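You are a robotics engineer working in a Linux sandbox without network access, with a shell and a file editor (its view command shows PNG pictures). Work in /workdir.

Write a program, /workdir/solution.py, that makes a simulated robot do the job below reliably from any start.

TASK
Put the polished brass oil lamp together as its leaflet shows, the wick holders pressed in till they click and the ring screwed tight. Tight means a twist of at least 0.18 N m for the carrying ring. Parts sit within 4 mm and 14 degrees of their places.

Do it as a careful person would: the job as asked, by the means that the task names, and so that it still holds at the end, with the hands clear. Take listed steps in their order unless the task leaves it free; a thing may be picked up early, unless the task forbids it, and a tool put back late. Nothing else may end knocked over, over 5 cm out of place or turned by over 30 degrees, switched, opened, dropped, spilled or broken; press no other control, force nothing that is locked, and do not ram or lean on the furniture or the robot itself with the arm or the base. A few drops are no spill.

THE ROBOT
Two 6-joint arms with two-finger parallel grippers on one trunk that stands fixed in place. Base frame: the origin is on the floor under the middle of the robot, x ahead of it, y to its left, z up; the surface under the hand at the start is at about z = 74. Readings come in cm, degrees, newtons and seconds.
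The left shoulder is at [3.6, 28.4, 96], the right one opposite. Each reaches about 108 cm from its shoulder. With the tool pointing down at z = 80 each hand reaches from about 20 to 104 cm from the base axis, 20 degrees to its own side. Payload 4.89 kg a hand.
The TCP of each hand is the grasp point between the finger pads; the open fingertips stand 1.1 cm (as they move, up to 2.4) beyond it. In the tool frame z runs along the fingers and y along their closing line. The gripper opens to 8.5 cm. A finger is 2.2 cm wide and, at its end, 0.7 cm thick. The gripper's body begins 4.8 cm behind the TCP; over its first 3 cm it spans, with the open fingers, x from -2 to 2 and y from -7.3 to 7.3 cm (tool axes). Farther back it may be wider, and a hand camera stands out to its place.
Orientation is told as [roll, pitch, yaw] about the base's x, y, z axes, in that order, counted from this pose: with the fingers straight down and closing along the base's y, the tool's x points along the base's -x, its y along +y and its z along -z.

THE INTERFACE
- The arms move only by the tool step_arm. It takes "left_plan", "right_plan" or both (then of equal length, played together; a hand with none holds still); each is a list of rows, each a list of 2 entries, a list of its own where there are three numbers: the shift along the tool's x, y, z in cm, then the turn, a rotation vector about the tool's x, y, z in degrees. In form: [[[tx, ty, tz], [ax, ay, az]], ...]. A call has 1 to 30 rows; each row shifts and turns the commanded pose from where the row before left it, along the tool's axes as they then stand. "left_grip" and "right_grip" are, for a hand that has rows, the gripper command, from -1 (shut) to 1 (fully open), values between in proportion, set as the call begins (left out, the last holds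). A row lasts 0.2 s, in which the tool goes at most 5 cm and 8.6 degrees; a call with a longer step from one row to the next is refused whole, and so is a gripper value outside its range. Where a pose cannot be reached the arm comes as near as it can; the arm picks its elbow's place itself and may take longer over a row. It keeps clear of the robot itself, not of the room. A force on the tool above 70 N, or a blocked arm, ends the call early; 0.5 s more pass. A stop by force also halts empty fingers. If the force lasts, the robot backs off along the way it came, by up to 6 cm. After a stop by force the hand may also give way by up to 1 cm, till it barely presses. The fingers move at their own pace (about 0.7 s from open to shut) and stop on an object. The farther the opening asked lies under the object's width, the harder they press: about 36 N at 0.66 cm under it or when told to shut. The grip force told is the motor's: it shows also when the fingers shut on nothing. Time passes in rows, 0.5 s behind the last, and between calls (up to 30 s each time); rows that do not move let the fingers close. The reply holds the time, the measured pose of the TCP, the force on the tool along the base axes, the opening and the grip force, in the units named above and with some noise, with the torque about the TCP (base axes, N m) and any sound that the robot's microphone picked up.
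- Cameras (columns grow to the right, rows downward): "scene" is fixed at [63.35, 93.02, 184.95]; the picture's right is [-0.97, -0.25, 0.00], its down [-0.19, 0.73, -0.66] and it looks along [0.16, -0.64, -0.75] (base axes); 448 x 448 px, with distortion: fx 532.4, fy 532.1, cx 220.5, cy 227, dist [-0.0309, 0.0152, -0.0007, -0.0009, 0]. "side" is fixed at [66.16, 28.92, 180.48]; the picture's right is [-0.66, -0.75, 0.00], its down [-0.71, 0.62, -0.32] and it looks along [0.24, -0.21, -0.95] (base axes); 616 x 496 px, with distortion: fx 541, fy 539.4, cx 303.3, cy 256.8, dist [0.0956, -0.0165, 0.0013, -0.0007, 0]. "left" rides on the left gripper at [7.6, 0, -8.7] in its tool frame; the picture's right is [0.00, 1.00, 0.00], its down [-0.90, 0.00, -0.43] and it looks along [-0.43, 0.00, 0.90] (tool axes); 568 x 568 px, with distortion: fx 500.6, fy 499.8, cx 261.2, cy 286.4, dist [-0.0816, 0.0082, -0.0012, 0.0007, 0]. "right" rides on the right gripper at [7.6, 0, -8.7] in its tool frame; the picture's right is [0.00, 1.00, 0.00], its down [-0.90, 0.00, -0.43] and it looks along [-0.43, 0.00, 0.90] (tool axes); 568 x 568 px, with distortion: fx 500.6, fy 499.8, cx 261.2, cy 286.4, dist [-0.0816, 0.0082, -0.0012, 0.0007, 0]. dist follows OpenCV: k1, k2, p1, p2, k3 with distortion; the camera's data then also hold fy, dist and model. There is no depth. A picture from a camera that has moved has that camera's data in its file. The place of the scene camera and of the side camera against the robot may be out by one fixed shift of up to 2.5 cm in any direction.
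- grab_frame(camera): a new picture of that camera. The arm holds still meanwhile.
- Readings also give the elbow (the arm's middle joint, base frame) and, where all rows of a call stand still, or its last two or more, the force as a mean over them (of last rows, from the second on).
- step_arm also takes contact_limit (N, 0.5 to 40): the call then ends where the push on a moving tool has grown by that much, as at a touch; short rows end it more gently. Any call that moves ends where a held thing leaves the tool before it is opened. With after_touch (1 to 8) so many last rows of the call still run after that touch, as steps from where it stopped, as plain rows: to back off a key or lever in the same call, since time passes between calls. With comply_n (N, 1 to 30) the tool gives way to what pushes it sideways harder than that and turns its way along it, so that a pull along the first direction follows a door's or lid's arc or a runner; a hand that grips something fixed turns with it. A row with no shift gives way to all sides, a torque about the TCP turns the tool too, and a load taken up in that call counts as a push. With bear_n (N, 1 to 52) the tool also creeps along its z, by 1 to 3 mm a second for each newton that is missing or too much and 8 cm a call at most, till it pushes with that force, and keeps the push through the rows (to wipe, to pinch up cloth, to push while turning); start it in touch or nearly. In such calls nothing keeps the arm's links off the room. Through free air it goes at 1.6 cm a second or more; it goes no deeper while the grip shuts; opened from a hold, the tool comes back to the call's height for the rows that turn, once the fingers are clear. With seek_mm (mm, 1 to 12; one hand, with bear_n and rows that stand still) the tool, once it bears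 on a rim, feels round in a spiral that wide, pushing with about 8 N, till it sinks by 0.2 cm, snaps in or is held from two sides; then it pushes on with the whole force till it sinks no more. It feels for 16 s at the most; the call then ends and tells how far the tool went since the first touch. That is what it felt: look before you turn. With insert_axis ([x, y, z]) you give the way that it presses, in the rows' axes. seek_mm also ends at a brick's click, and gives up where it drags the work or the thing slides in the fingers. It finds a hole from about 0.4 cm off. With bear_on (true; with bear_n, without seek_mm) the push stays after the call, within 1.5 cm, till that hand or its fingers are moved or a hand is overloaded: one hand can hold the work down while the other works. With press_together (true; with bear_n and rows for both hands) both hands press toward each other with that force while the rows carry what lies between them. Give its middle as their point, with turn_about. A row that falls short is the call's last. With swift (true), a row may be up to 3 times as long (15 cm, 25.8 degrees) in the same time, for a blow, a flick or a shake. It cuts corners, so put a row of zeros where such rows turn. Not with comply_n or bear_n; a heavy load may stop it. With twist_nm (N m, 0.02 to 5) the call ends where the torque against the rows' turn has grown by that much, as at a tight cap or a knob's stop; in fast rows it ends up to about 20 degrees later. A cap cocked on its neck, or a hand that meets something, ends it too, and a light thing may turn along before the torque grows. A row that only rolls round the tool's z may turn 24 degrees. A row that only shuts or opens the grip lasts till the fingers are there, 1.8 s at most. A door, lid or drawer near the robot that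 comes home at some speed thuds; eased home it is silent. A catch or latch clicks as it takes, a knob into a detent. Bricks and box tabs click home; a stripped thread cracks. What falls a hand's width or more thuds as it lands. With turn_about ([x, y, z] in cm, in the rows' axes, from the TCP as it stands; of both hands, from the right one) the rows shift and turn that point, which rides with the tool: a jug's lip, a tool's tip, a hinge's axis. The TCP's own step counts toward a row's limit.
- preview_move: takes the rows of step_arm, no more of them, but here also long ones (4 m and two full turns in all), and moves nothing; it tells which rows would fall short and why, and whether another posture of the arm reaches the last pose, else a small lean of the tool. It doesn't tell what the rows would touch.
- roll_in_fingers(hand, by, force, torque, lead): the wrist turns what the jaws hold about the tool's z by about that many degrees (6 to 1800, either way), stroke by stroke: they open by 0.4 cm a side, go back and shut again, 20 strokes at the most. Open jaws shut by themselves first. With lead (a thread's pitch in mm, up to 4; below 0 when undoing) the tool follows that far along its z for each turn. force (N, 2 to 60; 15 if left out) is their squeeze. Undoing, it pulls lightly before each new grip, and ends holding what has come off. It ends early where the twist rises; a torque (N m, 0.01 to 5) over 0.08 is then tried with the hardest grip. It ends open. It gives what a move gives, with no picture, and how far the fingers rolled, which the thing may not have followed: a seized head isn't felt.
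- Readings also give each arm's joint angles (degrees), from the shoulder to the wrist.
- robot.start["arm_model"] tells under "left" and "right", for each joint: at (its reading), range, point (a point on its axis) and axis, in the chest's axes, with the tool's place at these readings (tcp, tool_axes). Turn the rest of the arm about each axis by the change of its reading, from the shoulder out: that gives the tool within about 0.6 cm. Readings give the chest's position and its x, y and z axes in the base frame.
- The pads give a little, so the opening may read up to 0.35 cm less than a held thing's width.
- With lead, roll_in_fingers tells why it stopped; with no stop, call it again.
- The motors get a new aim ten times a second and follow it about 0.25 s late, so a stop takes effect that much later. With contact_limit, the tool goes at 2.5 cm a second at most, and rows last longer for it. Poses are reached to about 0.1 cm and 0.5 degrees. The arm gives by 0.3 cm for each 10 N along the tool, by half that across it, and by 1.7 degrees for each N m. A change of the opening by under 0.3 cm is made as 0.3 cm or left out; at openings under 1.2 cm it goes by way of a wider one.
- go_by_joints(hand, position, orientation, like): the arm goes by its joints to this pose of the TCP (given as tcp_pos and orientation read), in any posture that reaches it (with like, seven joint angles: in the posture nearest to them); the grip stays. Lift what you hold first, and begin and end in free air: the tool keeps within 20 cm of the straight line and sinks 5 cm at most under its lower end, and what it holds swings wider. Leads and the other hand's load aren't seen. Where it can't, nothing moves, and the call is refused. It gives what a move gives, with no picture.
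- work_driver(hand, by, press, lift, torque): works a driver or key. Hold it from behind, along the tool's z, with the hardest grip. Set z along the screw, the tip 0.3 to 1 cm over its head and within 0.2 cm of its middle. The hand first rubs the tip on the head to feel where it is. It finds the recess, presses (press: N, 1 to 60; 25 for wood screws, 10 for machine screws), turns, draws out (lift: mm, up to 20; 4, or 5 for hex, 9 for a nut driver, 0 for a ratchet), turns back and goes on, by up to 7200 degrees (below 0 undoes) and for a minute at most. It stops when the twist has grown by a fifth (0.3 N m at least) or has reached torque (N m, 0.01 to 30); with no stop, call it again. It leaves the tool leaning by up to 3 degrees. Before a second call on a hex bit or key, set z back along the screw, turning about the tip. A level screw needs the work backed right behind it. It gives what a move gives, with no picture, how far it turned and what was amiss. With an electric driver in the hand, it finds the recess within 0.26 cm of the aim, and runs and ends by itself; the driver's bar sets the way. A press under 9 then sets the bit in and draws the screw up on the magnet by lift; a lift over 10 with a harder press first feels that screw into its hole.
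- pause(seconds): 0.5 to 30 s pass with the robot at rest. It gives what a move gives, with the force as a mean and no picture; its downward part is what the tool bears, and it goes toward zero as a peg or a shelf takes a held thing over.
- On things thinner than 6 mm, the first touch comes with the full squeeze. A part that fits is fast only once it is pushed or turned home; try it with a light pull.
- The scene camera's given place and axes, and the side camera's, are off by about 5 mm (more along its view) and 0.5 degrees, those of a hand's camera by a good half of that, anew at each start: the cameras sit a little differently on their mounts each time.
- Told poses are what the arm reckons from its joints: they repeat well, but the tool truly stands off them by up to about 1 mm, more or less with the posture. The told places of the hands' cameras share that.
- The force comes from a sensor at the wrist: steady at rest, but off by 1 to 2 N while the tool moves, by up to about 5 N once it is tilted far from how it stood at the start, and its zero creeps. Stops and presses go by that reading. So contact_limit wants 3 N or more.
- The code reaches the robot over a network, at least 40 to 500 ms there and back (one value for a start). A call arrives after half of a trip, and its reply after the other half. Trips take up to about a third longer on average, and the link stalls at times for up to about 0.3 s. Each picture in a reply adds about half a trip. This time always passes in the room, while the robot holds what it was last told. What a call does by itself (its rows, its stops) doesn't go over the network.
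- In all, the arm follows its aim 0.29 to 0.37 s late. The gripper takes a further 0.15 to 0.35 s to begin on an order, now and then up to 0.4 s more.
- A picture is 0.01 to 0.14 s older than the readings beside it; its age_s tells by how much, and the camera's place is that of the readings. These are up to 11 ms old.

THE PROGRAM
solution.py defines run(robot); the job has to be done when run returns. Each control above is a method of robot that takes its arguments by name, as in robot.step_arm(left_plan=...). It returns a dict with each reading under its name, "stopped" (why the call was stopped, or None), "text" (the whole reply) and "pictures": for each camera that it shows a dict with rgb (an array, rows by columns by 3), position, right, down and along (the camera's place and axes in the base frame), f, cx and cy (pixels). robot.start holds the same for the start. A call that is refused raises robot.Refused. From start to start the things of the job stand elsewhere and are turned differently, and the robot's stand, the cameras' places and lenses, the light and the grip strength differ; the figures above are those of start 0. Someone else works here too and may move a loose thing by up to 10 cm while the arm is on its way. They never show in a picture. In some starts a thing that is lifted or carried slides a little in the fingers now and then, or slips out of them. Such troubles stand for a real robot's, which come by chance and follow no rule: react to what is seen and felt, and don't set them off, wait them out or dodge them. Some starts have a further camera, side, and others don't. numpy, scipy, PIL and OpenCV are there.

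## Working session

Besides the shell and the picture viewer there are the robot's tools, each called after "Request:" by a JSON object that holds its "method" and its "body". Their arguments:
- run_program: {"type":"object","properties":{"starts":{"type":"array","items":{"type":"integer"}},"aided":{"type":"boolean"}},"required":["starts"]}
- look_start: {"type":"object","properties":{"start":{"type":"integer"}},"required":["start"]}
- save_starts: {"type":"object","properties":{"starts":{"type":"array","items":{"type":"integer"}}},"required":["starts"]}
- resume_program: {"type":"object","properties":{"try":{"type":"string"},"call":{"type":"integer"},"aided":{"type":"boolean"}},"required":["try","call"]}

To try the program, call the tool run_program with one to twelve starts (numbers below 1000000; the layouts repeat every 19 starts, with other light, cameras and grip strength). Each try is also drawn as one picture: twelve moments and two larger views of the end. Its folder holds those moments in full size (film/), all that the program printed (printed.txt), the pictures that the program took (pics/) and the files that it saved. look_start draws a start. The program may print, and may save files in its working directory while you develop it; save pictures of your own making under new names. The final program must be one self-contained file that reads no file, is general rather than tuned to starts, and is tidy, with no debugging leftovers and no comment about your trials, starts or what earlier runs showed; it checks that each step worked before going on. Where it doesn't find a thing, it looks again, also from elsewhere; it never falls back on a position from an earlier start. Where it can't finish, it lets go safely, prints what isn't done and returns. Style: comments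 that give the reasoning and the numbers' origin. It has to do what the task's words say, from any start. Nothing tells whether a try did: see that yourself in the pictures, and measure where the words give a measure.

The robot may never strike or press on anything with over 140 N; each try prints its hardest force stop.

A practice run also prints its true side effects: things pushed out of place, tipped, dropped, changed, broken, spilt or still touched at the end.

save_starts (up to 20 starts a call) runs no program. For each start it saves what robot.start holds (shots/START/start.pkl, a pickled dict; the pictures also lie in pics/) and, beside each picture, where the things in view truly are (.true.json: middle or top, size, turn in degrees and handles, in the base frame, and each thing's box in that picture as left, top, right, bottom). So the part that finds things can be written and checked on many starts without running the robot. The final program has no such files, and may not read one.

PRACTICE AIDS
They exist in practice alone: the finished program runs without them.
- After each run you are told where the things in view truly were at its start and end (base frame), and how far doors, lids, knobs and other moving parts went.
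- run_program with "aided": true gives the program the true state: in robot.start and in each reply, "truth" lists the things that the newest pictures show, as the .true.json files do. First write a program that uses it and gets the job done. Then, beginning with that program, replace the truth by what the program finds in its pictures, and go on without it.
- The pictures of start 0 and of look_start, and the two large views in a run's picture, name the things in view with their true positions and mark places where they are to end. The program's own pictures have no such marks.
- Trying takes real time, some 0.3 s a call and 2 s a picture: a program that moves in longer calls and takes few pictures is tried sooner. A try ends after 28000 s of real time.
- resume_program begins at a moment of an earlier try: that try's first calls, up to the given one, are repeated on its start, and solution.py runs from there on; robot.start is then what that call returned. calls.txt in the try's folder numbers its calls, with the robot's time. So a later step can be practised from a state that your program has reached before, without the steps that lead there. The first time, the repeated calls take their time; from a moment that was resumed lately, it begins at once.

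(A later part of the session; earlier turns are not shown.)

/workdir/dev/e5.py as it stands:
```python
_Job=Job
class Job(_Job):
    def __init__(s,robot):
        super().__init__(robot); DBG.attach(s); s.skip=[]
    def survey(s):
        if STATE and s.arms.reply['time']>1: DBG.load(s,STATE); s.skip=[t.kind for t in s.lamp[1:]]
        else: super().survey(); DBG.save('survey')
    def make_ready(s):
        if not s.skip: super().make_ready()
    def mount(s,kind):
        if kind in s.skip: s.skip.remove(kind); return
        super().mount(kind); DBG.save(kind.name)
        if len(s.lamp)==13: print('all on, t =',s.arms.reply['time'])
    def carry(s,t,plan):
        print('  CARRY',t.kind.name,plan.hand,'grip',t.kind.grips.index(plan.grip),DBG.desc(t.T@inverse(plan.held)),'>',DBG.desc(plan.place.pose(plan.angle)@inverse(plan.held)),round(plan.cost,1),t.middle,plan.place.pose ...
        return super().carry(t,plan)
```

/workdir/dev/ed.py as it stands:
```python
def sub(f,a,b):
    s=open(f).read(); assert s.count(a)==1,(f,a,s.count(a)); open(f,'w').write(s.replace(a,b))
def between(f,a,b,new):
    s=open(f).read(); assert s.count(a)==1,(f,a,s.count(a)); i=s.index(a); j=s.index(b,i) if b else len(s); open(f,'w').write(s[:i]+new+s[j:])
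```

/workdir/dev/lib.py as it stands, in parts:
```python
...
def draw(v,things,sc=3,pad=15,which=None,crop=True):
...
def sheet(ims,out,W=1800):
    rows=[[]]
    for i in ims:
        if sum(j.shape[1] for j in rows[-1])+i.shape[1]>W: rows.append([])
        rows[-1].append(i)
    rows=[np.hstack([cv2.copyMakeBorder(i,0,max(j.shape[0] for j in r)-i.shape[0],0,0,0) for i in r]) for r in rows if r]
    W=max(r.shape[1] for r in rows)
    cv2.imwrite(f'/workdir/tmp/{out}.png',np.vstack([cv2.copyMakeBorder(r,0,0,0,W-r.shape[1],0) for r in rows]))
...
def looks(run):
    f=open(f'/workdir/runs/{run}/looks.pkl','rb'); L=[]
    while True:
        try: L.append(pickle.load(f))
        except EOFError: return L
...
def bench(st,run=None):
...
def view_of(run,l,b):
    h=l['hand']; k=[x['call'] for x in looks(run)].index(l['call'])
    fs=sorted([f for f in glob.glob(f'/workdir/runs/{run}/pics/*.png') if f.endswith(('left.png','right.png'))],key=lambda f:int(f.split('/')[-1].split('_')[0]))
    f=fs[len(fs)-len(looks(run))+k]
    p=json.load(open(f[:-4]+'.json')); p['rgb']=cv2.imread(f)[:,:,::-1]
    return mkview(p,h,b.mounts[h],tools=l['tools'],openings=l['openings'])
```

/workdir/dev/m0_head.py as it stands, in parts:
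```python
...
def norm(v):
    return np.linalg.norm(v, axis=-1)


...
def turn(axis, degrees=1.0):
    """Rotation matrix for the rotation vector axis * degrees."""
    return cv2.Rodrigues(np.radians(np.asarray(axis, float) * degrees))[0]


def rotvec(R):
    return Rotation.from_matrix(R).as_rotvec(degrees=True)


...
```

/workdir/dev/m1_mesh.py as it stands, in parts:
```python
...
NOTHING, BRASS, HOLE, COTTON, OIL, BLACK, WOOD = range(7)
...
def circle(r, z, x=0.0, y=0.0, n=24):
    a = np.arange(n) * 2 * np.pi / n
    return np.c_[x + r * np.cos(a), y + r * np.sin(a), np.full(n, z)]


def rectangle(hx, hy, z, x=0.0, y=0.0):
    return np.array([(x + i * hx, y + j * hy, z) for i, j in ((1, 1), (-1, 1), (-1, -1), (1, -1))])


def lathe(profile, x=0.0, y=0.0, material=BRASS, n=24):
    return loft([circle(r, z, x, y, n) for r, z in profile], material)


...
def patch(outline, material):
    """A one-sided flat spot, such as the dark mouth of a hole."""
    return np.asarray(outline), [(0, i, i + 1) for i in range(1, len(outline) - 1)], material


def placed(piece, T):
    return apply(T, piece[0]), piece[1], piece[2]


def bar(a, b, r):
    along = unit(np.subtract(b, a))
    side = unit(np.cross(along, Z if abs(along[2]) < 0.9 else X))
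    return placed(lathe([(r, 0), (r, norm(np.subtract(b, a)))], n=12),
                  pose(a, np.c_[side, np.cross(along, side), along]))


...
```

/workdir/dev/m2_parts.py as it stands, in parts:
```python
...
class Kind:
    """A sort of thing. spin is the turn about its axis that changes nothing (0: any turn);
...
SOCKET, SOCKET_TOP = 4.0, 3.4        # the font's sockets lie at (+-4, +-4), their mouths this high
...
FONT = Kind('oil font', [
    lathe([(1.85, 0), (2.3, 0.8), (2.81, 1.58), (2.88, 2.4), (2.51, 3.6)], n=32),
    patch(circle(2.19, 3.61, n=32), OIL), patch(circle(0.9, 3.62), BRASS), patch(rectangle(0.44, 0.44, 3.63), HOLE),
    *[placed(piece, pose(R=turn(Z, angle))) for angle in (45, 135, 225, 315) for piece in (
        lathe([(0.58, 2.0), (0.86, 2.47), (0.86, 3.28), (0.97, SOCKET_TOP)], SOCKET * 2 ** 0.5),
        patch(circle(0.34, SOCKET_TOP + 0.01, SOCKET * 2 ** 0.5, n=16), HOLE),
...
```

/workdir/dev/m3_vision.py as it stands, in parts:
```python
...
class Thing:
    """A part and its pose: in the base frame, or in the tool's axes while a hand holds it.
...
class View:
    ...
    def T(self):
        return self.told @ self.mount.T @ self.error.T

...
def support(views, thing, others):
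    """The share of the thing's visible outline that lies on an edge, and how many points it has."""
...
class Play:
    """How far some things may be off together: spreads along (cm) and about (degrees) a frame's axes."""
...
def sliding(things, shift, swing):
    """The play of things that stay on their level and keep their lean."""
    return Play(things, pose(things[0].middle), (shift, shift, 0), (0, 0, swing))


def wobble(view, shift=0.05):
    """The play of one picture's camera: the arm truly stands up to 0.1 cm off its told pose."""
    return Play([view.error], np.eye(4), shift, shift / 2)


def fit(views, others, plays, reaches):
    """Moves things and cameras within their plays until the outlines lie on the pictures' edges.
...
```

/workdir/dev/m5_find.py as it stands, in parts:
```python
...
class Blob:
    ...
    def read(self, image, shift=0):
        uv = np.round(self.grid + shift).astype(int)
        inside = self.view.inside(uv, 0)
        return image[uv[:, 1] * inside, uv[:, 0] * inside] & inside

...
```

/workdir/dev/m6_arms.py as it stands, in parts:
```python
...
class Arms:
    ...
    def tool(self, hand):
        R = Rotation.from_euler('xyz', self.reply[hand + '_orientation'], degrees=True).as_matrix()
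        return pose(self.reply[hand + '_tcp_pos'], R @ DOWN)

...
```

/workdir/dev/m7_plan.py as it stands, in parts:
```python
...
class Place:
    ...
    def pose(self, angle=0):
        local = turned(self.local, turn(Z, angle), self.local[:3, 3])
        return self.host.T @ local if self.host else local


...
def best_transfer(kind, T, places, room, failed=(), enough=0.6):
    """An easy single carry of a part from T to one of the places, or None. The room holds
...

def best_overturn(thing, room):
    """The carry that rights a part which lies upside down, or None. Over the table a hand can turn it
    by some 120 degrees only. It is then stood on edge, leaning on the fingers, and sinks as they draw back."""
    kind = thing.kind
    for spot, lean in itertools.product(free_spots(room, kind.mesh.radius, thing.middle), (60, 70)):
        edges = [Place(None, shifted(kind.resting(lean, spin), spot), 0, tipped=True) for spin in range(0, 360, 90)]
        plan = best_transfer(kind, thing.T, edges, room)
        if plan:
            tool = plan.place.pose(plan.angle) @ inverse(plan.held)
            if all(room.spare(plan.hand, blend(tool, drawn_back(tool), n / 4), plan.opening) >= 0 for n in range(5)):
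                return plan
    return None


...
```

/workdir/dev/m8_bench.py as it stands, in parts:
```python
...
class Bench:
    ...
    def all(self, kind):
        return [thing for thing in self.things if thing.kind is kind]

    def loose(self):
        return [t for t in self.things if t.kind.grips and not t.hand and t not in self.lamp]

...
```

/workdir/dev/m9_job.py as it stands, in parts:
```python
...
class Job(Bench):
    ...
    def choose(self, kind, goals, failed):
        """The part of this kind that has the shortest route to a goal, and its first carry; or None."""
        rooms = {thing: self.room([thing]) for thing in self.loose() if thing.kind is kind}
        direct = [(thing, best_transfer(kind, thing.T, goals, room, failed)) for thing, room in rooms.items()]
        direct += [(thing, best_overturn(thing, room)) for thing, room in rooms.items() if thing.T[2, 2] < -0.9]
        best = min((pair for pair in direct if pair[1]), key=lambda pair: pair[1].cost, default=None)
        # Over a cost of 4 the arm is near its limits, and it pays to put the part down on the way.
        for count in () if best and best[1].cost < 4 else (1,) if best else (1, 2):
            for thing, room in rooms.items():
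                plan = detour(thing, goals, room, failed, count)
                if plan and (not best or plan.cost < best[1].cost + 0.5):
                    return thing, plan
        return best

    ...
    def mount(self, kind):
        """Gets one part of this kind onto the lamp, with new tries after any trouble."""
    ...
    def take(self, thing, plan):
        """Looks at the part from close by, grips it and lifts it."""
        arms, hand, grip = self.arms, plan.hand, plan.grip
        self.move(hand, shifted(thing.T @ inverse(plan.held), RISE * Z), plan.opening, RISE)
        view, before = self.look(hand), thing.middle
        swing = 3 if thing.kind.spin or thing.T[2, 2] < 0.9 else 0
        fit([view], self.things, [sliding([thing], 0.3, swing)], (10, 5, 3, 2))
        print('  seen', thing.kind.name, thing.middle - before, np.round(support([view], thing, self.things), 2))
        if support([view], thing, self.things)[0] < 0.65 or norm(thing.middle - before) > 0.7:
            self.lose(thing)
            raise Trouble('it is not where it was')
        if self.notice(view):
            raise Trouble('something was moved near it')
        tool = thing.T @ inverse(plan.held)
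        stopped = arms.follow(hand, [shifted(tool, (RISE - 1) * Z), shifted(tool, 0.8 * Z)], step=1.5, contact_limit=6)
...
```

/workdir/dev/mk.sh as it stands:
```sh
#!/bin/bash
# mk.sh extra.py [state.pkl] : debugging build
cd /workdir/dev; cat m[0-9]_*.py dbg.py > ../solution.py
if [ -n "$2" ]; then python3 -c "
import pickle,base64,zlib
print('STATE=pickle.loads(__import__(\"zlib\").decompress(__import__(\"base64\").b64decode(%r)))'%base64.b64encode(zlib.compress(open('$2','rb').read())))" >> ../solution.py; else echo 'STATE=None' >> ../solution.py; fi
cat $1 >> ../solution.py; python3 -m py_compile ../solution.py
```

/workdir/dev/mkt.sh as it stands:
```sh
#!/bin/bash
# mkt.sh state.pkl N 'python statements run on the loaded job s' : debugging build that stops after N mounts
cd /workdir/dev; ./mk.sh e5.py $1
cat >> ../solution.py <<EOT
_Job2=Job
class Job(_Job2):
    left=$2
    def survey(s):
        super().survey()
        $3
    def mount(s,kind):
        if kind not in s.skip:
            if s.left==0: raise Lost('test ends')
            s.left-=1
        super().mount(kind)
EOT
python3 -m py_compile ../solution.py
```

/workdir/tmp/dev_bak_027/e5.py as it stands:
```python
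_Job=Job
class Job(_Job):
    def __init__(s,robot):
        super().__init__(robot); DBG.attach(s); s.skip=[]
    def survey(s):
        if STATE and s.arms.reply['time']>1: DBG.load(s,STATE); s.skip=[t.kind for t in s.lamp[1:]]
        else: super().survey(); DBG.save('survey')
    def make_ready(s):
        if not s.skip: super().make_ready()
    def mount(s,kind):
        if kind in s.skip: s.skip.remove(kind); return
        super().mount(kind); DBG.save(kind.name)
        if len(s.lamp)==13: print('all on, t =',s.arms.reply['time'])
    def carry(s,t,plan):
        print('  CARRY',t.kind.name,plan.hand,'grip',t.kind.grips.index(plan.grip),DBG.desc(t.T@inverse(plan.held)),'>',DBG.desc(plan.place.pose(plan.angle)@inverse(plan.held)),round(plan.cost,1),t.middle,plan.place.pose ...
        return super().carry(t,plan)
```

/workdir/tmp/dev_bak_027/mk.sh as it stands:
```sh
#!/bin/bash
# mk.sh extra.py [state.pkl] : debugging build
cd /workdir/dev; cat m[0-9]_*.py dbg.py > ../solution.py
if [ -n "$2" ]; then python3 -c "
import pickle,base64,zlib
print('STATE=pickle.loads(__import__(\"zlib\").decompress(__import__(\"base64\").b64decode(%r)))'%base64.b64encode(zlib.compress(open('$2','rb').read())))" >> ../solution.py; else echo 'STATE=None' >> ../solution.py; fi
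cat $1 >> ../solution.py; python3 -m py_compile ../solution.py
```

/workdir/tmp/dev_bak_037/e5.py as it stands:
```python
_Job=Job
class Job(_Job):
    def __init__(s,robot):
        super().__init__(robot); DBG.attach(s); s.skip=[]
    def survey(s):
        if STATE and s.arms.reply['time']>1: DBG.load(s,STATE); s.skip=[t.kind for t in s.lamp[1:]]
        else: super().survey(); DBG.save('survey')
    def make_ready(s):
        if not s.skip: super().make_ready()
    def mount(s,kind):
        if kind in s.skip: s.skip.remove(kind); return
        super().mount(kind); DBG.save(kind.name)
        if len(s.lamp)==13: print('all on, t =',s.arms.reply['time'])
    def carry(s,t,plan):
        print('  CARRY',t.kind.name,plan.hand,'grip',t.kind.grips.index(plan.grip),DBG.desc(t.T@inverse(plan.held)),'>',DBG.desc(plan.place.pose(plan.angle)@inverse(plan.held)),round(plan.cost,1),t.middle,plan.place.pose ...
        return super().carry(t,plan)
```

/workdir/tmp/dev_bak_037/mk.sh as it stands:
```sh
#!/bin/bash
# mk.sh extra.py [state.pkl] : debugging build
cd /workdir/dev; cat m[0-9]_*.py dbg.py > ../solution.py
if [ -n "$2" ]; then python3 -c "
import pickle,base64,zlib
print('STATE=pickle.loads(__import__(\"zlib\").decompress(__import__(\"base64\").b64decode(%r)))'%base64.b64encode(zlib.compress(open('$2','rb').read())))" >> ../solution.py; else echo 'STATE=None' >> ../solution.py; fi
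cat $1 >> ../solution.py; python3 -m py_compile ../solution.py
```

Request:
{"method": "resume_program", "body": {"try": "037_start185", "call": 160, "aided": true}}

```text
start 185: the program ran to its end; ended at 561 s after 138 calls; force stops 0; side effects: none; picture: runs/038_start185/film.png
truly, at the start (base frame, cm): baluster middle [68.1, 36.8, 76.3], turned -157.0 degrees; drip pan middle [95.2, 23.7, 74.9], turned -155.0 degrees; shade bracket middle [110.1, 38.8, 74.7], turned -168.0 degrees; oil font middle [91.0, -16.0, 75.8], turned 150.0 degrees; font lid middle [76.1, 35.5, 76.1], turned 119.0 degrees; lamp shade middle [90.0, -29.2, 78.6], turned -90.0 degrees; lamp shade middle [90.0, -34.8, 78.6], turned -90.0 degrees; wick holder middle [75.2, -2.6, 74.7], turned -77.0 degrees; wick holder middle [96.0, -28.1, 74.7], turned -140.0 degrees; wick holder middle [79.2, -19.5, 74.7], turned 176.0 degrees; wick holder middle [108.9, -35.3, 74.7], turned -146.0 degrees; carrying ring middle [71.3, 5.8, 74.9], turned 52.0 degrees; lamp foot middle [86.0, 5.0, 83.5], turned -90.0 degrees
truly, at the end (base frame, cm): baluster middle [86.0, 5.0, 78.9], turned 174.0 degrees; drip pan middle [85.9, 5.0, 82.1], turned -165.0 degrees; shade bracket middle [85.9, 5.0, 83.7], turned 90.0 degrees; oil font middle [84.5, -22.1, 75.8], turned -173.0 degrees; font lid middle [76.1, 35.5, 76.1], turned 119.0 degrees; lamp shade middle [90.0, -29.2, 78.6], turned -90.0 degrees; lamp shade middle [90.0, -34.8, 78.6], turned -90.0 degrees; wick holder middle [75.2, -2.6, 74.7], turned -77.0 degrees; wick holder middle [96.0, -28.1, 74.7], turned -140.0 degrees; wick holder middle [75.7, -20.7, 74.7], turned -145.0 degrees; wick holder middle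 [108.9, -35.3, 74.7], turned -146.0 degrees; carrying ring middle [71.3, 5.8, 74.9], turned 52.0 degrees
169 oil font: it is not where it was
178 oil font: it is not where it was
186 oil font: it is not where it was
194 oil font: it is not where it was
202 oil font: it is not where it was
210 oil font: it is not where it was
218 oil font: it is not where it was
226 oil font: it is not where it was
234 oil font: it is not where it was
242 oil font: it is not where it was
250 oil font: it is not where it was
258 oil font: it is not where it was
266 oil font: it is not where it was
274 oil font: it is not where it was
282 oil font: it is not where it was
290 oil font: it is not where it was
295 Stopped: the oil font would not go on. Not done: oil font, font lid, carrying ring, wick holder, wick holder, wick holder, wick holder, lamp shade, lamp shade.
```

```bash
cd /workdir/dev; grep -n "long" lint.py; sed -n 1,32p ../runs/038_start185/log.txt | cut -c1-200
```

```text
22:    if len(l)>120: print('long',i,l.strip())
161 299.8 R 6  [80.16, -15.0, 99.24] h0 l2 F [0.0, -1.1, 0.0] [0.14, 0.01, 0.0] 8.53  
162 picture right UNKNOWN oil font [84.5, -22.1, 75.8] t180 y-173.0 OFF wick holder [3.46 1.22 0.05] tilt -0 true [75.7, -20.7, 74.7] t90 y-145.0
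#   forgot wick holder [ 79.16 -19.48  74.75] 0.05 44
#   seated oil font [-0. -0.  0.] 0.05 44
#   detected oil font [ 84.37 -22.06  75.83] [0.95]
#   detected wick holder [ 75.55 -20.69  74.75] [0.98]
163 303.2 R 10  [86.63, -24.25, 99.05] h70 l2 F [0.0, -0.7, -0.1] [0.07, 0.0, 0.01] 8.53  
164 picture right OFF wick holder [-0.53 18.18  0.05] tilt +0 true [75.7, -20.7, 74.7] t90 y-145.0
#   seated oil font [-0. -0.  0.] 0.0 9
#   detected oil font [ 84.42 -22.11  75.83] [0.95 0.93]
#   detected wick holder [ 75.56 -20.69  74.75] [0.98 0.93]
#   CARRY oil font left grip 0 h-83 l48 > h-165 l-62 2.6 [ 84.42 -22.11  75.83] [ 86.   -12.29  77.74]
165 308.2 L 1 {'grip': 0.88} [48.32, 52.18, 106.09] h-1 l-0 F [0.35, -0.15, 0.44] [0.03, 0.04, 0.03] 8.06  
166 314.9 L 30  [81.08, 27.68, 104.24] h-40 l24 F [-0.6, -2.1, -1.5] [0.2, -0.11, 0.1] 8.06  
167 321.6 L 30  [84.36, -17.07, 90.04] h-83 l48 F [0.5, -2.4, -1.4] [0.1, -0.02, -0.03] 8.06  
168 324.3 L 10  [84.35, -21.08, 81.47] h-83 l48 F [0.3, -2.9, -1.7] [0.14, -0.06, 0.0] 8.06  
169 picture left
#   seen oil font [0.12 0.46 0.  ] [  0.49 643.  ]
# oil font: it is not where it was
170 329.0 R 18  [47.97, -52.08, 105.91] h0 l0 F [-0.1, -1.0, 0.6] [0.13, -0.02, 0.0] 8.53  
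171 330.3 L 1 {'grip': 1.0} [84.35, -21.07, 81.52] h-83 l48 F [0.45, -2.53, -1.66] [0.09, -0.03, -0.02] 8.53  
172 333.8 L 14  [69.74, -21.6, 96.58] h-0 l14 F [-0.1, -1.0, -0.3] [0.13, 0.0, 0.05] 8.53  
173 picture left
#   seated oil font [-0. -0.  0.] 0.0 0
#   detected oil font [ 84.22 -22.02  75.83] [0.97]
174 338.8 R 14  [85.76, -35.51, 106.25] h95 l2 F [-0.5, -0.4, 0.0] [0.04, -0.07, 0.0] 8.53  
175 picture right
#   seated oil font [-0. -0.  0.] 0.0 0
#   detected oil font [ 84.34 -22.03  75.83] [0.87 0.84]
#   CARRY oil font left grip 0 h-83 l48 > h-165 l-62 2.6 [ 84.34 -22.03  75.83] [ 86.   -12.29  77.74]
176 342.7 L 1 {'grip': 0.88} [69.73, -21.61, 96.6] h-0 l14 F [-0.17, -1.03, -0.46] [0.14, 0.01, 0.04] 8.03  
177 346.2 L 14  [84.18, -20.85, 81.58] h-83 l48 F [0.4, -3.4, -1.4] [0.19, -0.03, 0.0] 8.03  
```

```bash
cd /workdir/dev; sed -i "s/print('long',i,l.strip())/print('long',i,l.strip()[:100])/" lint.py; cat > t_see.py <<'E'
from lib import *
import sys
run=sys.argv[1]; L=looks(run); ims=[]
for c in map(int,sys.argv[3:]):
    l=[x for x in L if x['call']==c][0]; b=bench(l); v=view_of(run,l,b)
    ims.append(draw(v,b.things,sc=1.5,which=[t for t in b.things if sys.argv[2] in t.kind.name],crop=False))
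sheet(ims,'see')
E
python3 t_see.py 038_start185 font 169 178
```

```text
(no output)
```

View /workdir/tmp/see.png

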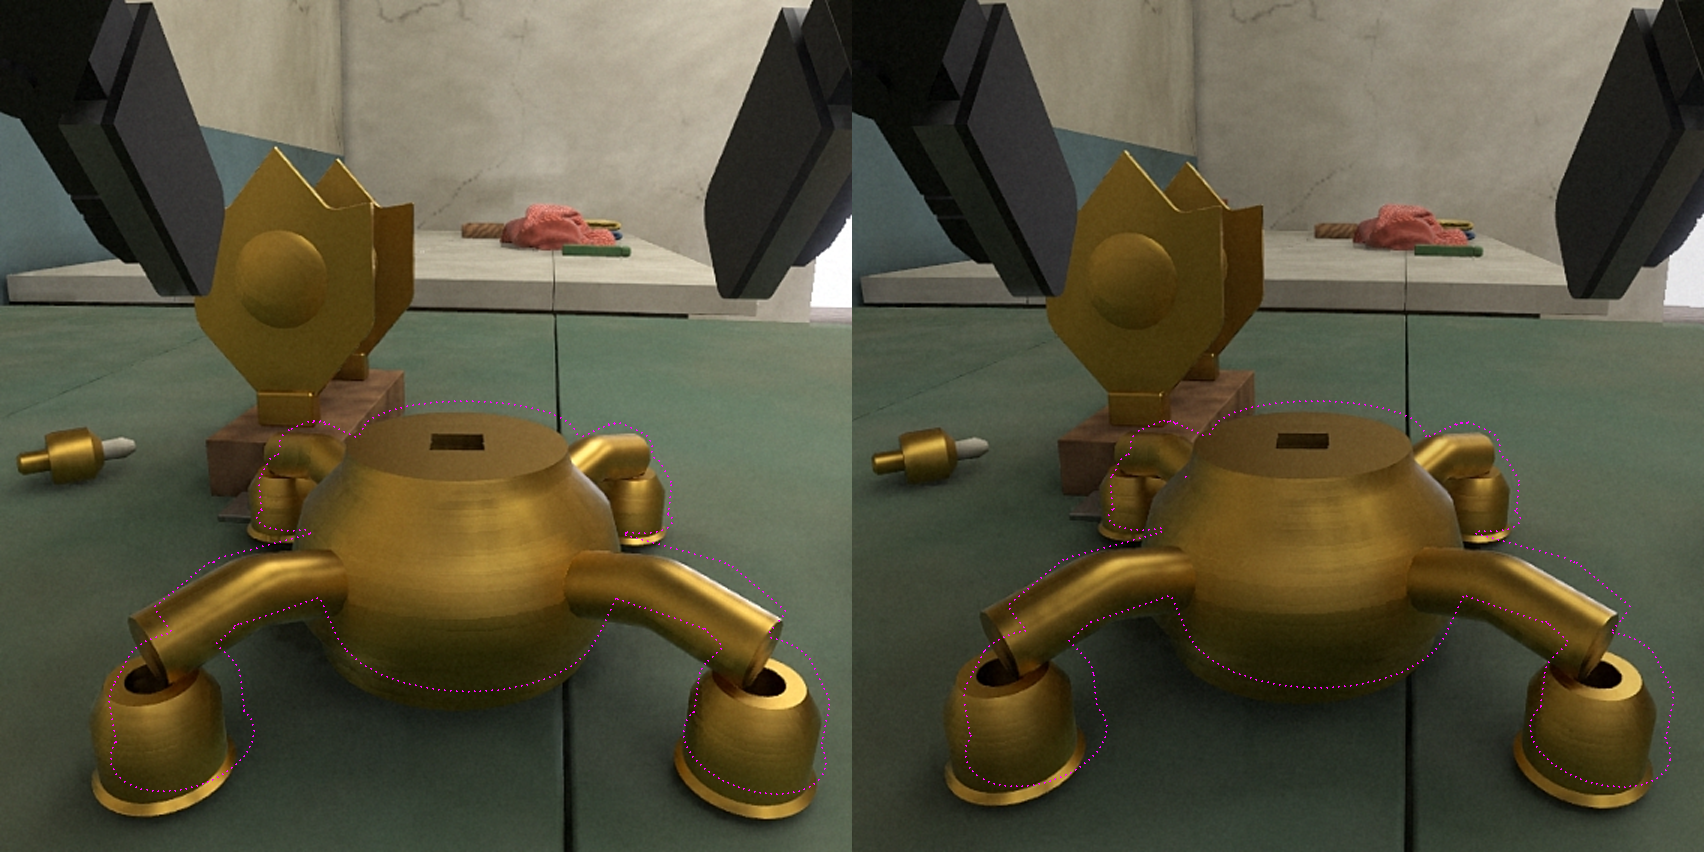

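```bash
cd /workdir/dev; cat > t_fontfit.py <<'E'
from lib import *
import lib
from scipy.optimize import minimize
run='038_start185'; L=looks(run)
def font(p):
    z0,r1,z1,r2,z2,ra,rb,s0,s1,s2=p
    return Kind('oil font', [
    lathe([(1.85, 0), (2.3, 0.8), (2.81, 1.58), (2.88, 2.4), (2.51, 3.6)], n=32),
    patch(circle(2.19, 3.61, n=32), OIL), patch(circle(0.9, 3.62), BRASS), patch(rectangle(0.44, 0.44, 3.63), HOLE),
    *[placed(piece, pose(R=turn(Z, angle))) for angle in (45, 135, 225, 315) for piece in (
        lathe([(s0, 2.0), (s1, 2.47), (s1, 3.28), (s2, SOCKET_TOP)], SOCKET * 2 ** 0.5),
        patch(circle(0.34, SOCKET_TOP + 0.01, SOCKET * 2 ** 0.5, n=16), HOLE),
        bar((2.4, 0, z0), (r1+.08, 0, z1), ra), bar((r1-.08, 0, z1), (r2, 0, z2), rb))]],90)
p0=np.array([1.55,4.75,1.35,5.55,1.7,.48,.46,.58,.86,.97])
cases=[]
for c in (169,164,173,175):
    l=[x for x in L if x['call']==c][0]; b=bench(l); v=view_of(run,l,b)
    l0=[x for x in L if x['call']==169][0]; t=Thing(FONT,bench(l0).all(FONT)[0].T)
    others=[o for o in b.things if o.kind is not FONT]
    fit([v],others,[Play([t],pose(t.middle),(.3,.3,.2),(1,1,3))],(14,10,8,5,3,2))
    print(c,t.middle,rotvec(t.T[:3,:3]@bench(l0).all(FONT)[0].T[:3,:3].T),support([v],t,others))
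    cases.append((v,t,others))
sheet([draw(v,o+[t],sc=2 if n==0 else 4,which=[t]) for n,(v,t,o) in enumerate(cases)],'see')
E
python3 t_fontfit.py
```

```text
169 [ 84.58 -21.84  75.67] [-0.01  0.21 -0.06] (np.float64(0.8188976377952756), 635)
164 [ 84.41 -21.99  75.84] [-0.13  0.27  0.07] (np.float64(0.9429657794676806), 263)
173 [ 84.39 -21.92  75.81] [ 0.07  0.19 -0.04] (np.float64(0.978448275862069), 232)
175 [ 84.43 -21.94  75.86] [-0.1   0.    0.16] (np.float64(0.9835164835164835), 182)
```

View /workdir/tmp/see.png

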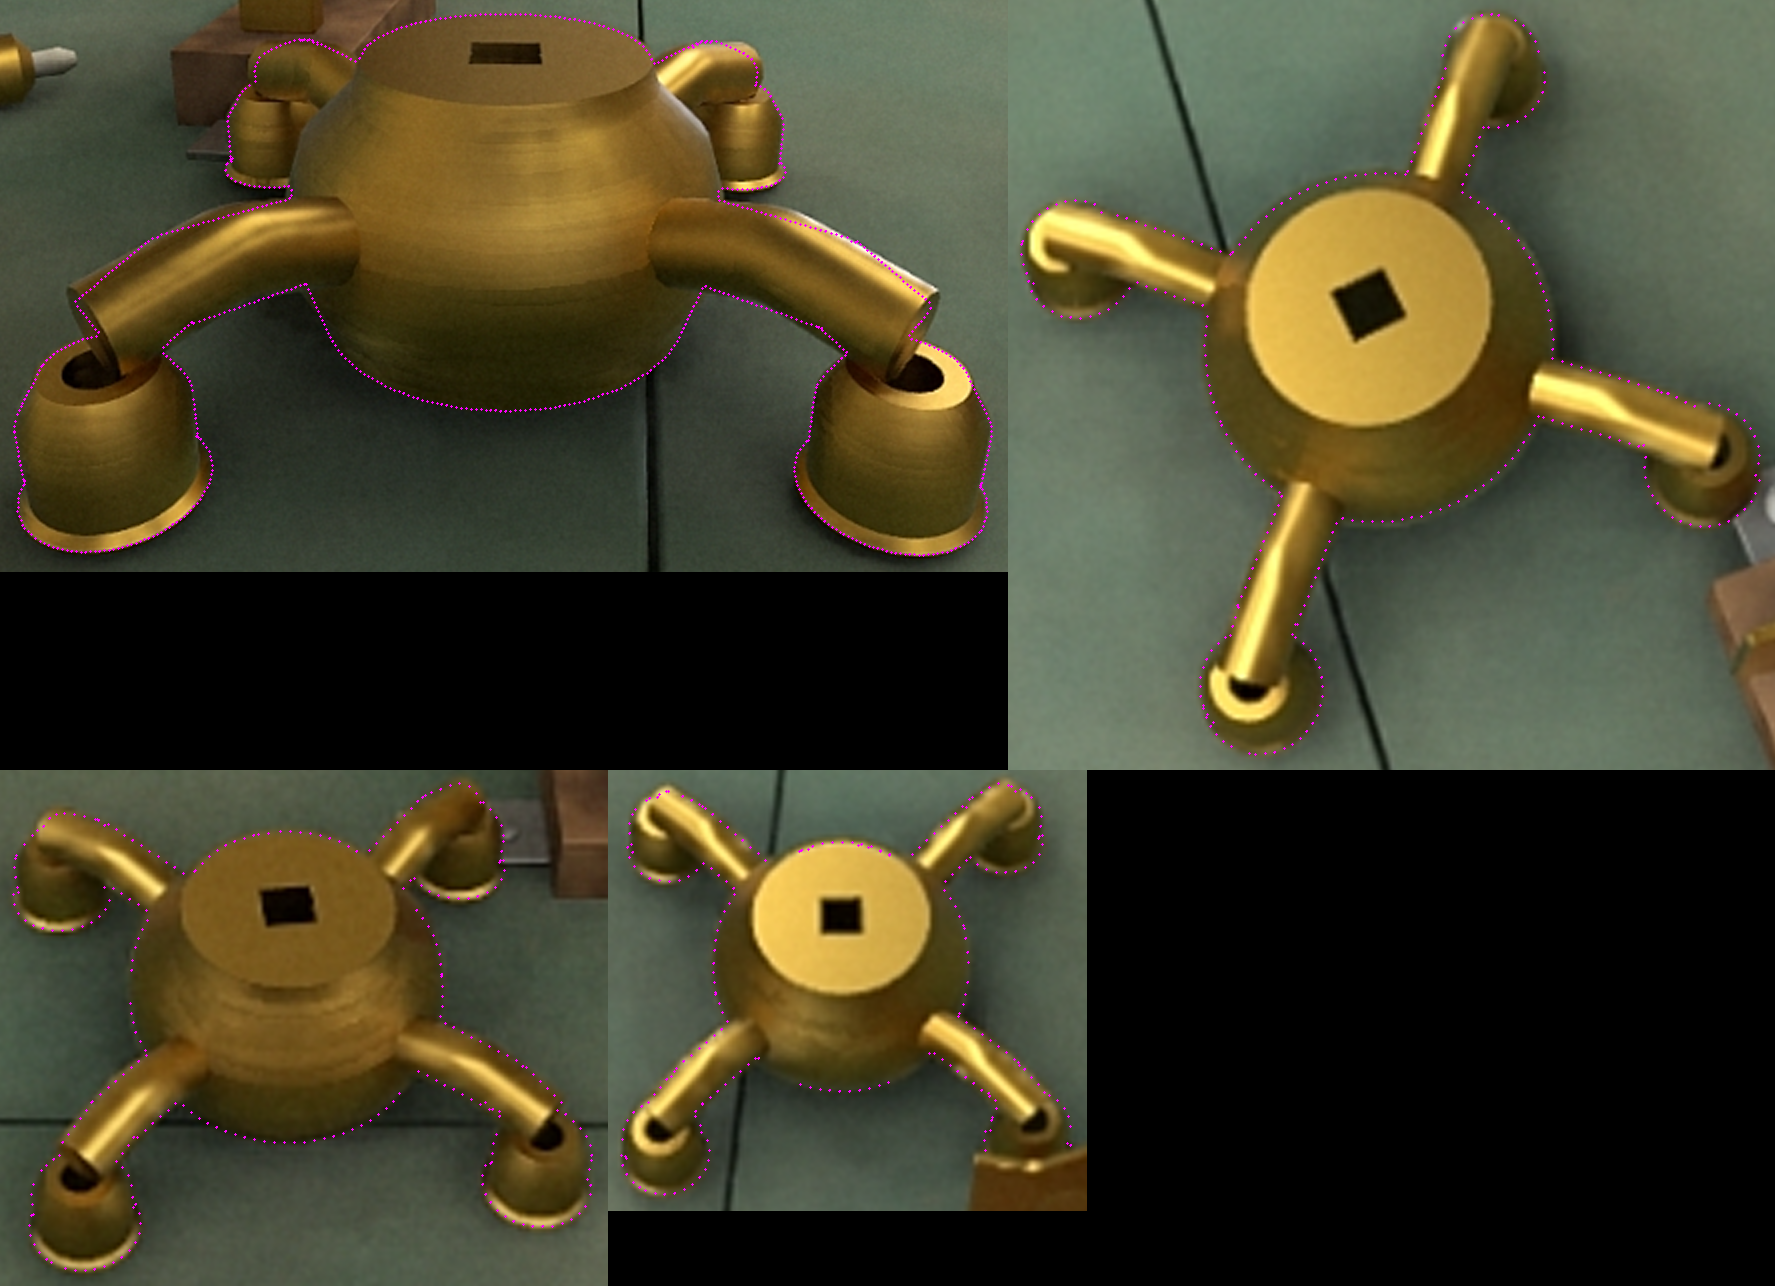

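```bash
cd /workdir/dev; cat > t_take.py <<'E'
from lib import *
import sys,re,collections
res=collections.defaultdict(list)
for run in sorted(r.split('/')[-1] for r in glob.glob('/workdir/runs/'+sys.argv[1])):
    L={x['call']:x for x in looks(run)}; log=open(f'/workdir/runs/{run}/log.txt').read().splitlines()
    for i,line in enumerate(log):
        m=re.match(r'#   seen (.*?) \[',line)
        if not m: continue
        c=int(log[i-1].split()[0]); l=L[c]; out=[]
        for w in (0,1):
            b=bench(l); v=view_of(run,l,b); tool=l['tools'][l['hand']]
            thing=min([t for t in b.loose() if t.kind.name==m.group(1)],key=lambda t:norm(t.middle-tool[:3,3]))
            swing = 3 if thing.kind.spin or thing.T[2, 2] < 0.9 else 0
            fit([v], b.things, [sliding([thing], 0.3, swing)]+[wobble(v)]*w, (10, 5, 3, 2))
            out.append((thing.middle,support([v],thing,b.things)[0],(v.T-v.told@v.mount.T)[:3,3]))
        res[m.group(1)].append(np.r_[norm(out[1][0]-out[0][0]),out[0][1],out[1][1],out[1][2][2]])
for k,r in res.items():
    r=np.array(r); print(k.ljust(14),len(r),'shift mean %.3f max %.3f'%(r[:,0].mean(),r[:,0].max()),'support',np.sort(r[:,1])[:4],np.sort(r[:,2])[:4],'dz mean %.3f sd %.3f'%(r[:,3].mean(),r[:,3].std()))
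E
python3 t_take.py '03[78]_*'
```

```text
wick holder    64 shift mean 0.003 max 0.012 support [0.   0.46 0.87 0.89] [0.   0.43 0.88 0.91] dz mean 0.002 sd 0.003
baluster       14 shift mean 0.034 max 0.102 support [0.   0.   0.96 0.96] [0.   0.   0.95 0.95] dz mean -0.026 sd 0.027
drip pan       13 shift mean 0.014 max 0.072 support [0.02 0.68 0.99 0.99] [0.02 0.99 1.   1.  ] dz mean 0.011 sd 0.041
shade bracket  14 shift mean 0.027 max 0.137 support [0.   0.97 0.97 0.97] [0.   0.97 0.98 0.98] dz mean -0.013 sd 0.038
oil font       28 shift mean 0.134 max 0.221 support [0.34 0.43 0.44 0.45] [0.8  0.81 0.81 0.81] dz mean 0.078 sd 0.102
font lid       11 shift mean 0.009 max 0.014 support [0.84 0.86 0.86 0.86] [0.83 0.85 0.85 0.86] dz mean -0.013 sd 0.004
carrying ring  25 shift mean 0.018 max 0.087 support [0.81 0.85 0.9  0.94] [0.85 0.89 0.93 0.95] dz mean 0.031 sd 0.022
lamp shade     23 shift mean 0.004 max 0.017 support [0.9  0.9  0.9  0.91] [0.89 0.9  0.9  0.91] dz mean -0.003 sd 0.002
```

```bash
cd /workdir/dev; python3 - <<'E'
from ed import *
sub('m9_job.py',"fit([view], self.things, [sliding([thing], 0.3, swing)], (10, 5, 3, 2))","fit([view], self.things, [sliding([thing], 0.3, swing), wobble(view)], (10, 5, 3, 2))")
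sub('m9_job.py',"""        direct += [(thing, best_overturn(thing, room)) for thing, room in rooms.items() if thing.T[2, 2] < -0.9]
""","""        direct += [(t, best_overturn(t, room, failed)) for t, room in rooms.items() if t.T[2, 2] < -0.9]
""")
sub('m7_plan.py',"def best_overturn(thing, room):","def best_overturn(thing, room, failed):")
sub('m7_plan.py',"plan = best_transfer(kind, thing.T, edges, room)","plan = best_transfer(kind, thing.T, edges, room, failed)")
E
./mkt.sh ../runs/037_start185/state_142.pkl 2 's.things.remove(s.all(FONT)[0]); s.last_seen=vec(90,-15,74); DBG.n=160'
```

```text
(no output)
```

Request:
{"method": "resume_program", "body": {"try": "037_start185", "call": 160, "aided": true}}

```text
start 185: the program ran to its end; ended at 474 s after 78 calls; force stops 0; side effects: none; picture: runs/039_start185/film.png
truly, at the start (base frame, cm): baluster middle [68.1, 36.8, 76.3], turned -157.0 degrees; drip pan middle [95.2, 23.7, 74.9], turned -155.0 degrees; shade bracket middle [110.1, 38.8, 74.7], turned -168.0 degrees; oil font middle [91.0, -16.0, 75.8], turned 150.0 degrees; font lid middle [76.1, 35.5, 76.1], turned 119.0 degrees; lamp shade middle [90.0, -29.2, 78.6], turned -90.0 degrees; lamp shade middle [90.0, -34.8, 78.6], turned -90.0 degrees; wick holder middle [75.2, -2.6, 74.7], turned -77.0 degrees; wick holder middle [96.0, -28.1, 74.7], turned -140.0 degrees; wick holder middle [79.2, -19.5, 74.7], turned 176.0 degrees; wick holder middle [108.9, -35.3, 74.7], turned -146.0 degrees; carrying ring middle [71.3, 5.8, 74.9], turned 52.0 degrees; lamp foot middle [86.0, 5.0, 83.5], turned -90.0 degrees
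truly, at the end (base frame, cm): drip pan middle [85.9, 5.0, 82.1], turned -165.0 degrees; shade bracket middle [85.9, 5.0, 83.7], turned 90.0 degrees; oil font middle [85.9, 5.0, 86.2], turned 91.0 degrees; font lid middle [85.9, 5.0, 90.1], turned 92.0 degrees; lamp shade middle [90.0, -29.2, 78.6], turned -90.0 degrees; lamp shade middle [90.0, -34.8, 78.6], turned -90.0 degrees; wick holder middle [75.2, -2.6, 74.7], turned -77.0 degrees; wick holder middle [96.0, -28.1, 74.7], turned -140.0 degrees; wick holder middle [75.7, -20.7, 74.7], turned -145.0 degrees; wick holder middle [108.9, -35.3, 74.7], turned -146.0 degrees; carrying ring middle [71.3, 5.8, 74.9], turned 52.0 degrees
236 Stopped: test ends. Not done: carrying ring, wick holder, wick holder, wick holder, wick holder, lamp shade, lamp shade.
```

```bash
cd /workdir/dev; sed -n 12,75p ../runs/039_start185/log.txt | cut -c1-200
```

```text
#   CARRY oil font left grip 0 h-83 l48 > h-165 l-62 2.6 [ 84.41 -22.11  75.83] [ 86.   -12.29  77.74]
165 310.7 R 18  [47.93, -52.09, 105.76] h0 l0 F [-0.1, -0.7, 0.4] [0.08, 0.0, 0.01] 8.53  
166 312.3 L 1 {'grip': 0.88} [48.32, 52.19, 106.08] h-1 l-0 F [0.38, -0.13, 0.64] [0.0, 0.06, 0.01] 8.06  
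167 319.0 L 30  [86.76, -15.22, 92.46] h-78 l45 F [-0.1, -2.7, -1.9] [0.08, -0.08, 0.04] 8.06  
168 320.7 L 5  [84.38, -21.04, 81.57] h-83 l48 F [0.4, -2.7, -1.6] [0.12, -0.04, -0.02] 8.06  
169 picture left
#   seen oil font [0.17 0.27 0.  ] [  0.84 634.  ]
170 323.4 L 4 {'contact_limit': 6} [84.38, -20.78, 77.36] h-83 l48 F [0.2, -3.1, -1.3] [0.18, -0.05, 0.03] 8.06  
171 325.1 L 5 {'contact_limit': 5} [84.47, -20.74, 76.53] h-83 l48 F [-0.1, -2.7, -1.3] [0.13, -0.08, 0.05] 8.06  
#   down None [ 0.02  0.01 -0.  ]
172 327.3 L 1 {'grip': -1.0} [84.5, -20.75, 76.67] h-83 l48 F [-0.01, -3.23, 0.84] [0.11, 0.06, 0.02] 5.8  
173 328.2 L 1  [84.5, -20.74, 76.67] h-83 l48 F [-0.12, -3.14, 1.86] [0.2, 0.05, 0.03] 5.8  
174 329.9 L 5  [84.45, -20.74, 81.47] h-83 l48 F [0.1, -2.9, -4.9] [0.1, -0.05, 0.0] 5.8  
175 picture left HELD oil font [0.08 0.17 0.03] tilt -0
#   held 5.8 [ 0.09 -0.11  0.14] [ 0.34 -0.24  0.25] (0.7544910179640718, 501)
176 336.6 L 26  [86.33, -12.08, 82.58] h-166 l-61 F [-1.0, -0.5, -2.8] [0.02, 0.08, 0.04] 5.8  
177 338.7 L 7 {'contact_limit': 6} [86.5, -12.13, 79.58] h-166 l-62 F [-0.6, -0.9, -2.8] [0.04, 0.09, 0.1] 5.8  
178 picture left HELD oil font [-0.07  0.04 -0.12] tilt -0
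#   lined [-0.14 -0.03 -0.07] [-0.57  0.88 -0.46] [array([ 0.3, -0.3,  1.5,  0.4,  0.4,  0.2])] [array([  0.66, 575.  ])]
179 341.5 L 5 {'contact_limit': 6} [86.28, -12.16, 79.47] h-166 l-61 F [-1.2, -0.5, -3.0] [0.04, 0.04, 0.03] 5.8  
180 344.3 L 10 {'contact_limit': 6} [86.28, -12.2, 78.91] h-166 l-61 F [-0.7, -1.3, -0.1] [0.11, 0.03, 0.04] 5.8 stopped in row 10 (left hand): TOUCH 
#   lowered [-0.   -0.04  0.01] [ 0.5 -0.8  2.9]
181 345.6 L 1 {'grip': 0.88} [86.29, -12.2, 78.9] h-166 l-61 F [-1.25, -1.24, -0.81] [0.09, 0.03, 0.09] 7.99  
182 351.3 L 25 {'contact_limit': 8} [76.52, -14.58, 78.87] h-166 l-61 F [-0.8, -0.7, -0.5] [0.08, 0.0, 0.07] 7.99  
183 352.4 L 2  [76.53, -14.56, 81.76] h-166 l-61 F [-0.9, -0.5, -0.9] [0.07, -0.06, 0.03] 7.99  
184 353.5 L 1 {'grip': 1.0} [76.53, -14.56, 81.78] h-166 l-61 F [-0.82, -0.52, -0.79] [0.07, -0.04, 0.03] 8.53  
185 359.0 L 24  [78.66, -7.81, 99.26] h-25 l2 F [0.0, -0.6, 0.4] [0.06, 0.0, 0.01] 8.53  
186 picture left UNKNOWN oil font [81.6, -12.4, 75.8] t0 y88.0
#   seated oil font [-0. -0.  0.] 0.03 132
#   detected oil font [ 81.48 -12.25  75.83] [0.96]
187 364.4 R 19  [88.48, -21.65, 99.22] h95 l2 F [0.1, -1.4, 0.0] [0.17, 0.01, 0.01] 8.53  
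188 picture right
#   seated oil font [-0. -0.  0.] 0.2 15
#   detected oil font [ 81.49 -12.28  75.83] [0.97 0.88]
#   CARRY oil font right grip 0 h-2 l32 > h0 l32 1.3 [ 81.49 -12.28  75.83] [85.95  5.19 84.35]
189 371.7 L 27  [48.14, 52.04, 105.92] h-0 l0 F [0.6, -0.3, 0.8] [0.02, 0.09, 0.01] 8.53  
190 373.0 R 1 {'grip': 0.88} [88.47, -21.67, 99.23] h95 l2 F [-0.02, -0.94, -0.24] [0.12, -0.02, 0.0] 8.03  
191 376.7 R 15  [81.04, -12.29, 81.82] h-1 l32 F [-1.7, -3.0, 1.0] [0.33, -0.14, 0.23] 8.03  
192 picture right
#   seen oil font [-0.03 -0.07  0.  ] [  0.93 920.  ]
193 379.4 R 4 {'contact_limit': 6} [80.99, -12.3, 77.67] h-1 l32 F [-1.7, -2.7, 1.2] [0.3, -0.11, 0.21] 8.03  
194 381.1 R 5 {'contact_limit': 5} [81.07, -12.34, 76.8] h-2 l32 F [-1.2, -3.0, 1.0] [0.33, -0.06, 0.22] 8.03  
#   down None [ 0.05 -0.   -0.02]
195 383.2 R 1 {'grip': -1.0} [81.06, -12.35, 76.81] h-2 l32 F [-1.47, -2.86, 1.07] [0.27, -0.07, 0.21] 5.76  
196 384.1 R 1  [81.06, -12.35, 76.81] h-2 l32 F [-1.46, -2.86, 1.09] [0.36, -0.1, 0.22] 5.76  
197 385.8 R 5  [81.01, -12.37, 81.78] h-2 l32 F [-1.2, -2.8, -1.9] [0.32, -0.06, 0.18] 5.76  
198 picture right HELD oil font [-0.1   0.02  0.  ] tilt +0
#   held 5.76 [-0.   -0.02  0.07] [-0.02  0.11 -0.03] (0.7252358490566038, 848)
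199 390.0 R 11  [85.55, 5.17, 99.24] h0 l32 F [-1.6, -2.7, -1.8] [0.29, -0.12, 0.19] 5.76  
200 391.9 R 6 {'contact_limit': 6} [85.6, 5.15, 96.27] h-0 l32 F [-1.3, -2.5, -1.3] [0.27, -0.03, 0.19] 5.76  
201 395.5 L 14  [77.23, 20.26, 101.49] h-60 l49 F [-0.3, -3.1, -2.5] [0.07, -0.16, 0.17] 8.53  
202 picture left HELD oil font [-0.13  0.04  0.09] tilt -0
203 picture right
#   lined [-0.11 -0.19  0.09] [-0.06  0.13  0.1 ] [array([ 0.1,  0.9,  0. ,  0. , -0. ,  0. ]), array([-1.1,  1.3, -0.5,  0.5, -0.1,  0.5])] [array([  0.73, 839.  ]), array([ 0.88, 76.  ]), array([  0
204 398.4 R 5 {'contact_limit': 6} [85.48, 5.01, 96.33] h0 l32 F [-1.7, -2.7, -1.4] [0.29, -0.08, 0.2] 5.76  
205 403.5 R 22 {'contact_limit': 6} [85.4, 5.0, 93.18] h0 l32 F [1.6, -2.0, -0.4] [0.25, -0.17, 0.16] 5.76  
206 406.4 R 11 {'contact_limit': 6} [85.44, 5.04, 87.95] h0 l32 F [1.3, -2.8, -0.4] [0.33, -0.17, 0.21] 5.76  
207 409.4 R 13 {'contact_limit': 6} [85.43, 5.06, 87.24] h0 l32 F [-1.0, -3.0, -0.8] [0.32, -0.07, 0.22] 5.76 stopped in row 12 (right hand): TOUCH 
#   lowered [-0.03  0.06  0.09] [ 0.7 -0.3  0.6]
208 410.7 R 1 {'grip': 0.88} [85.43, 5.07, 87.25] h0 l32 F [-1.48, -2.96, 0.83] [0.31, -0.06, 0.22] 7.96  
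209 412.6 R 6  [85.43, 5.05, 97.35] h0 l32 F [-1.6, -2.5, 0.7] [0.25, -0.13, 0.16] 7.96  
210 picture right
#   seated oil font [-0.    0.01 -0.01] 0.97 497
#   == state oil font at call 210
```

```bash
cd /workdir/dev; ./mk.sh e5.py
```

```text
(no output)
```

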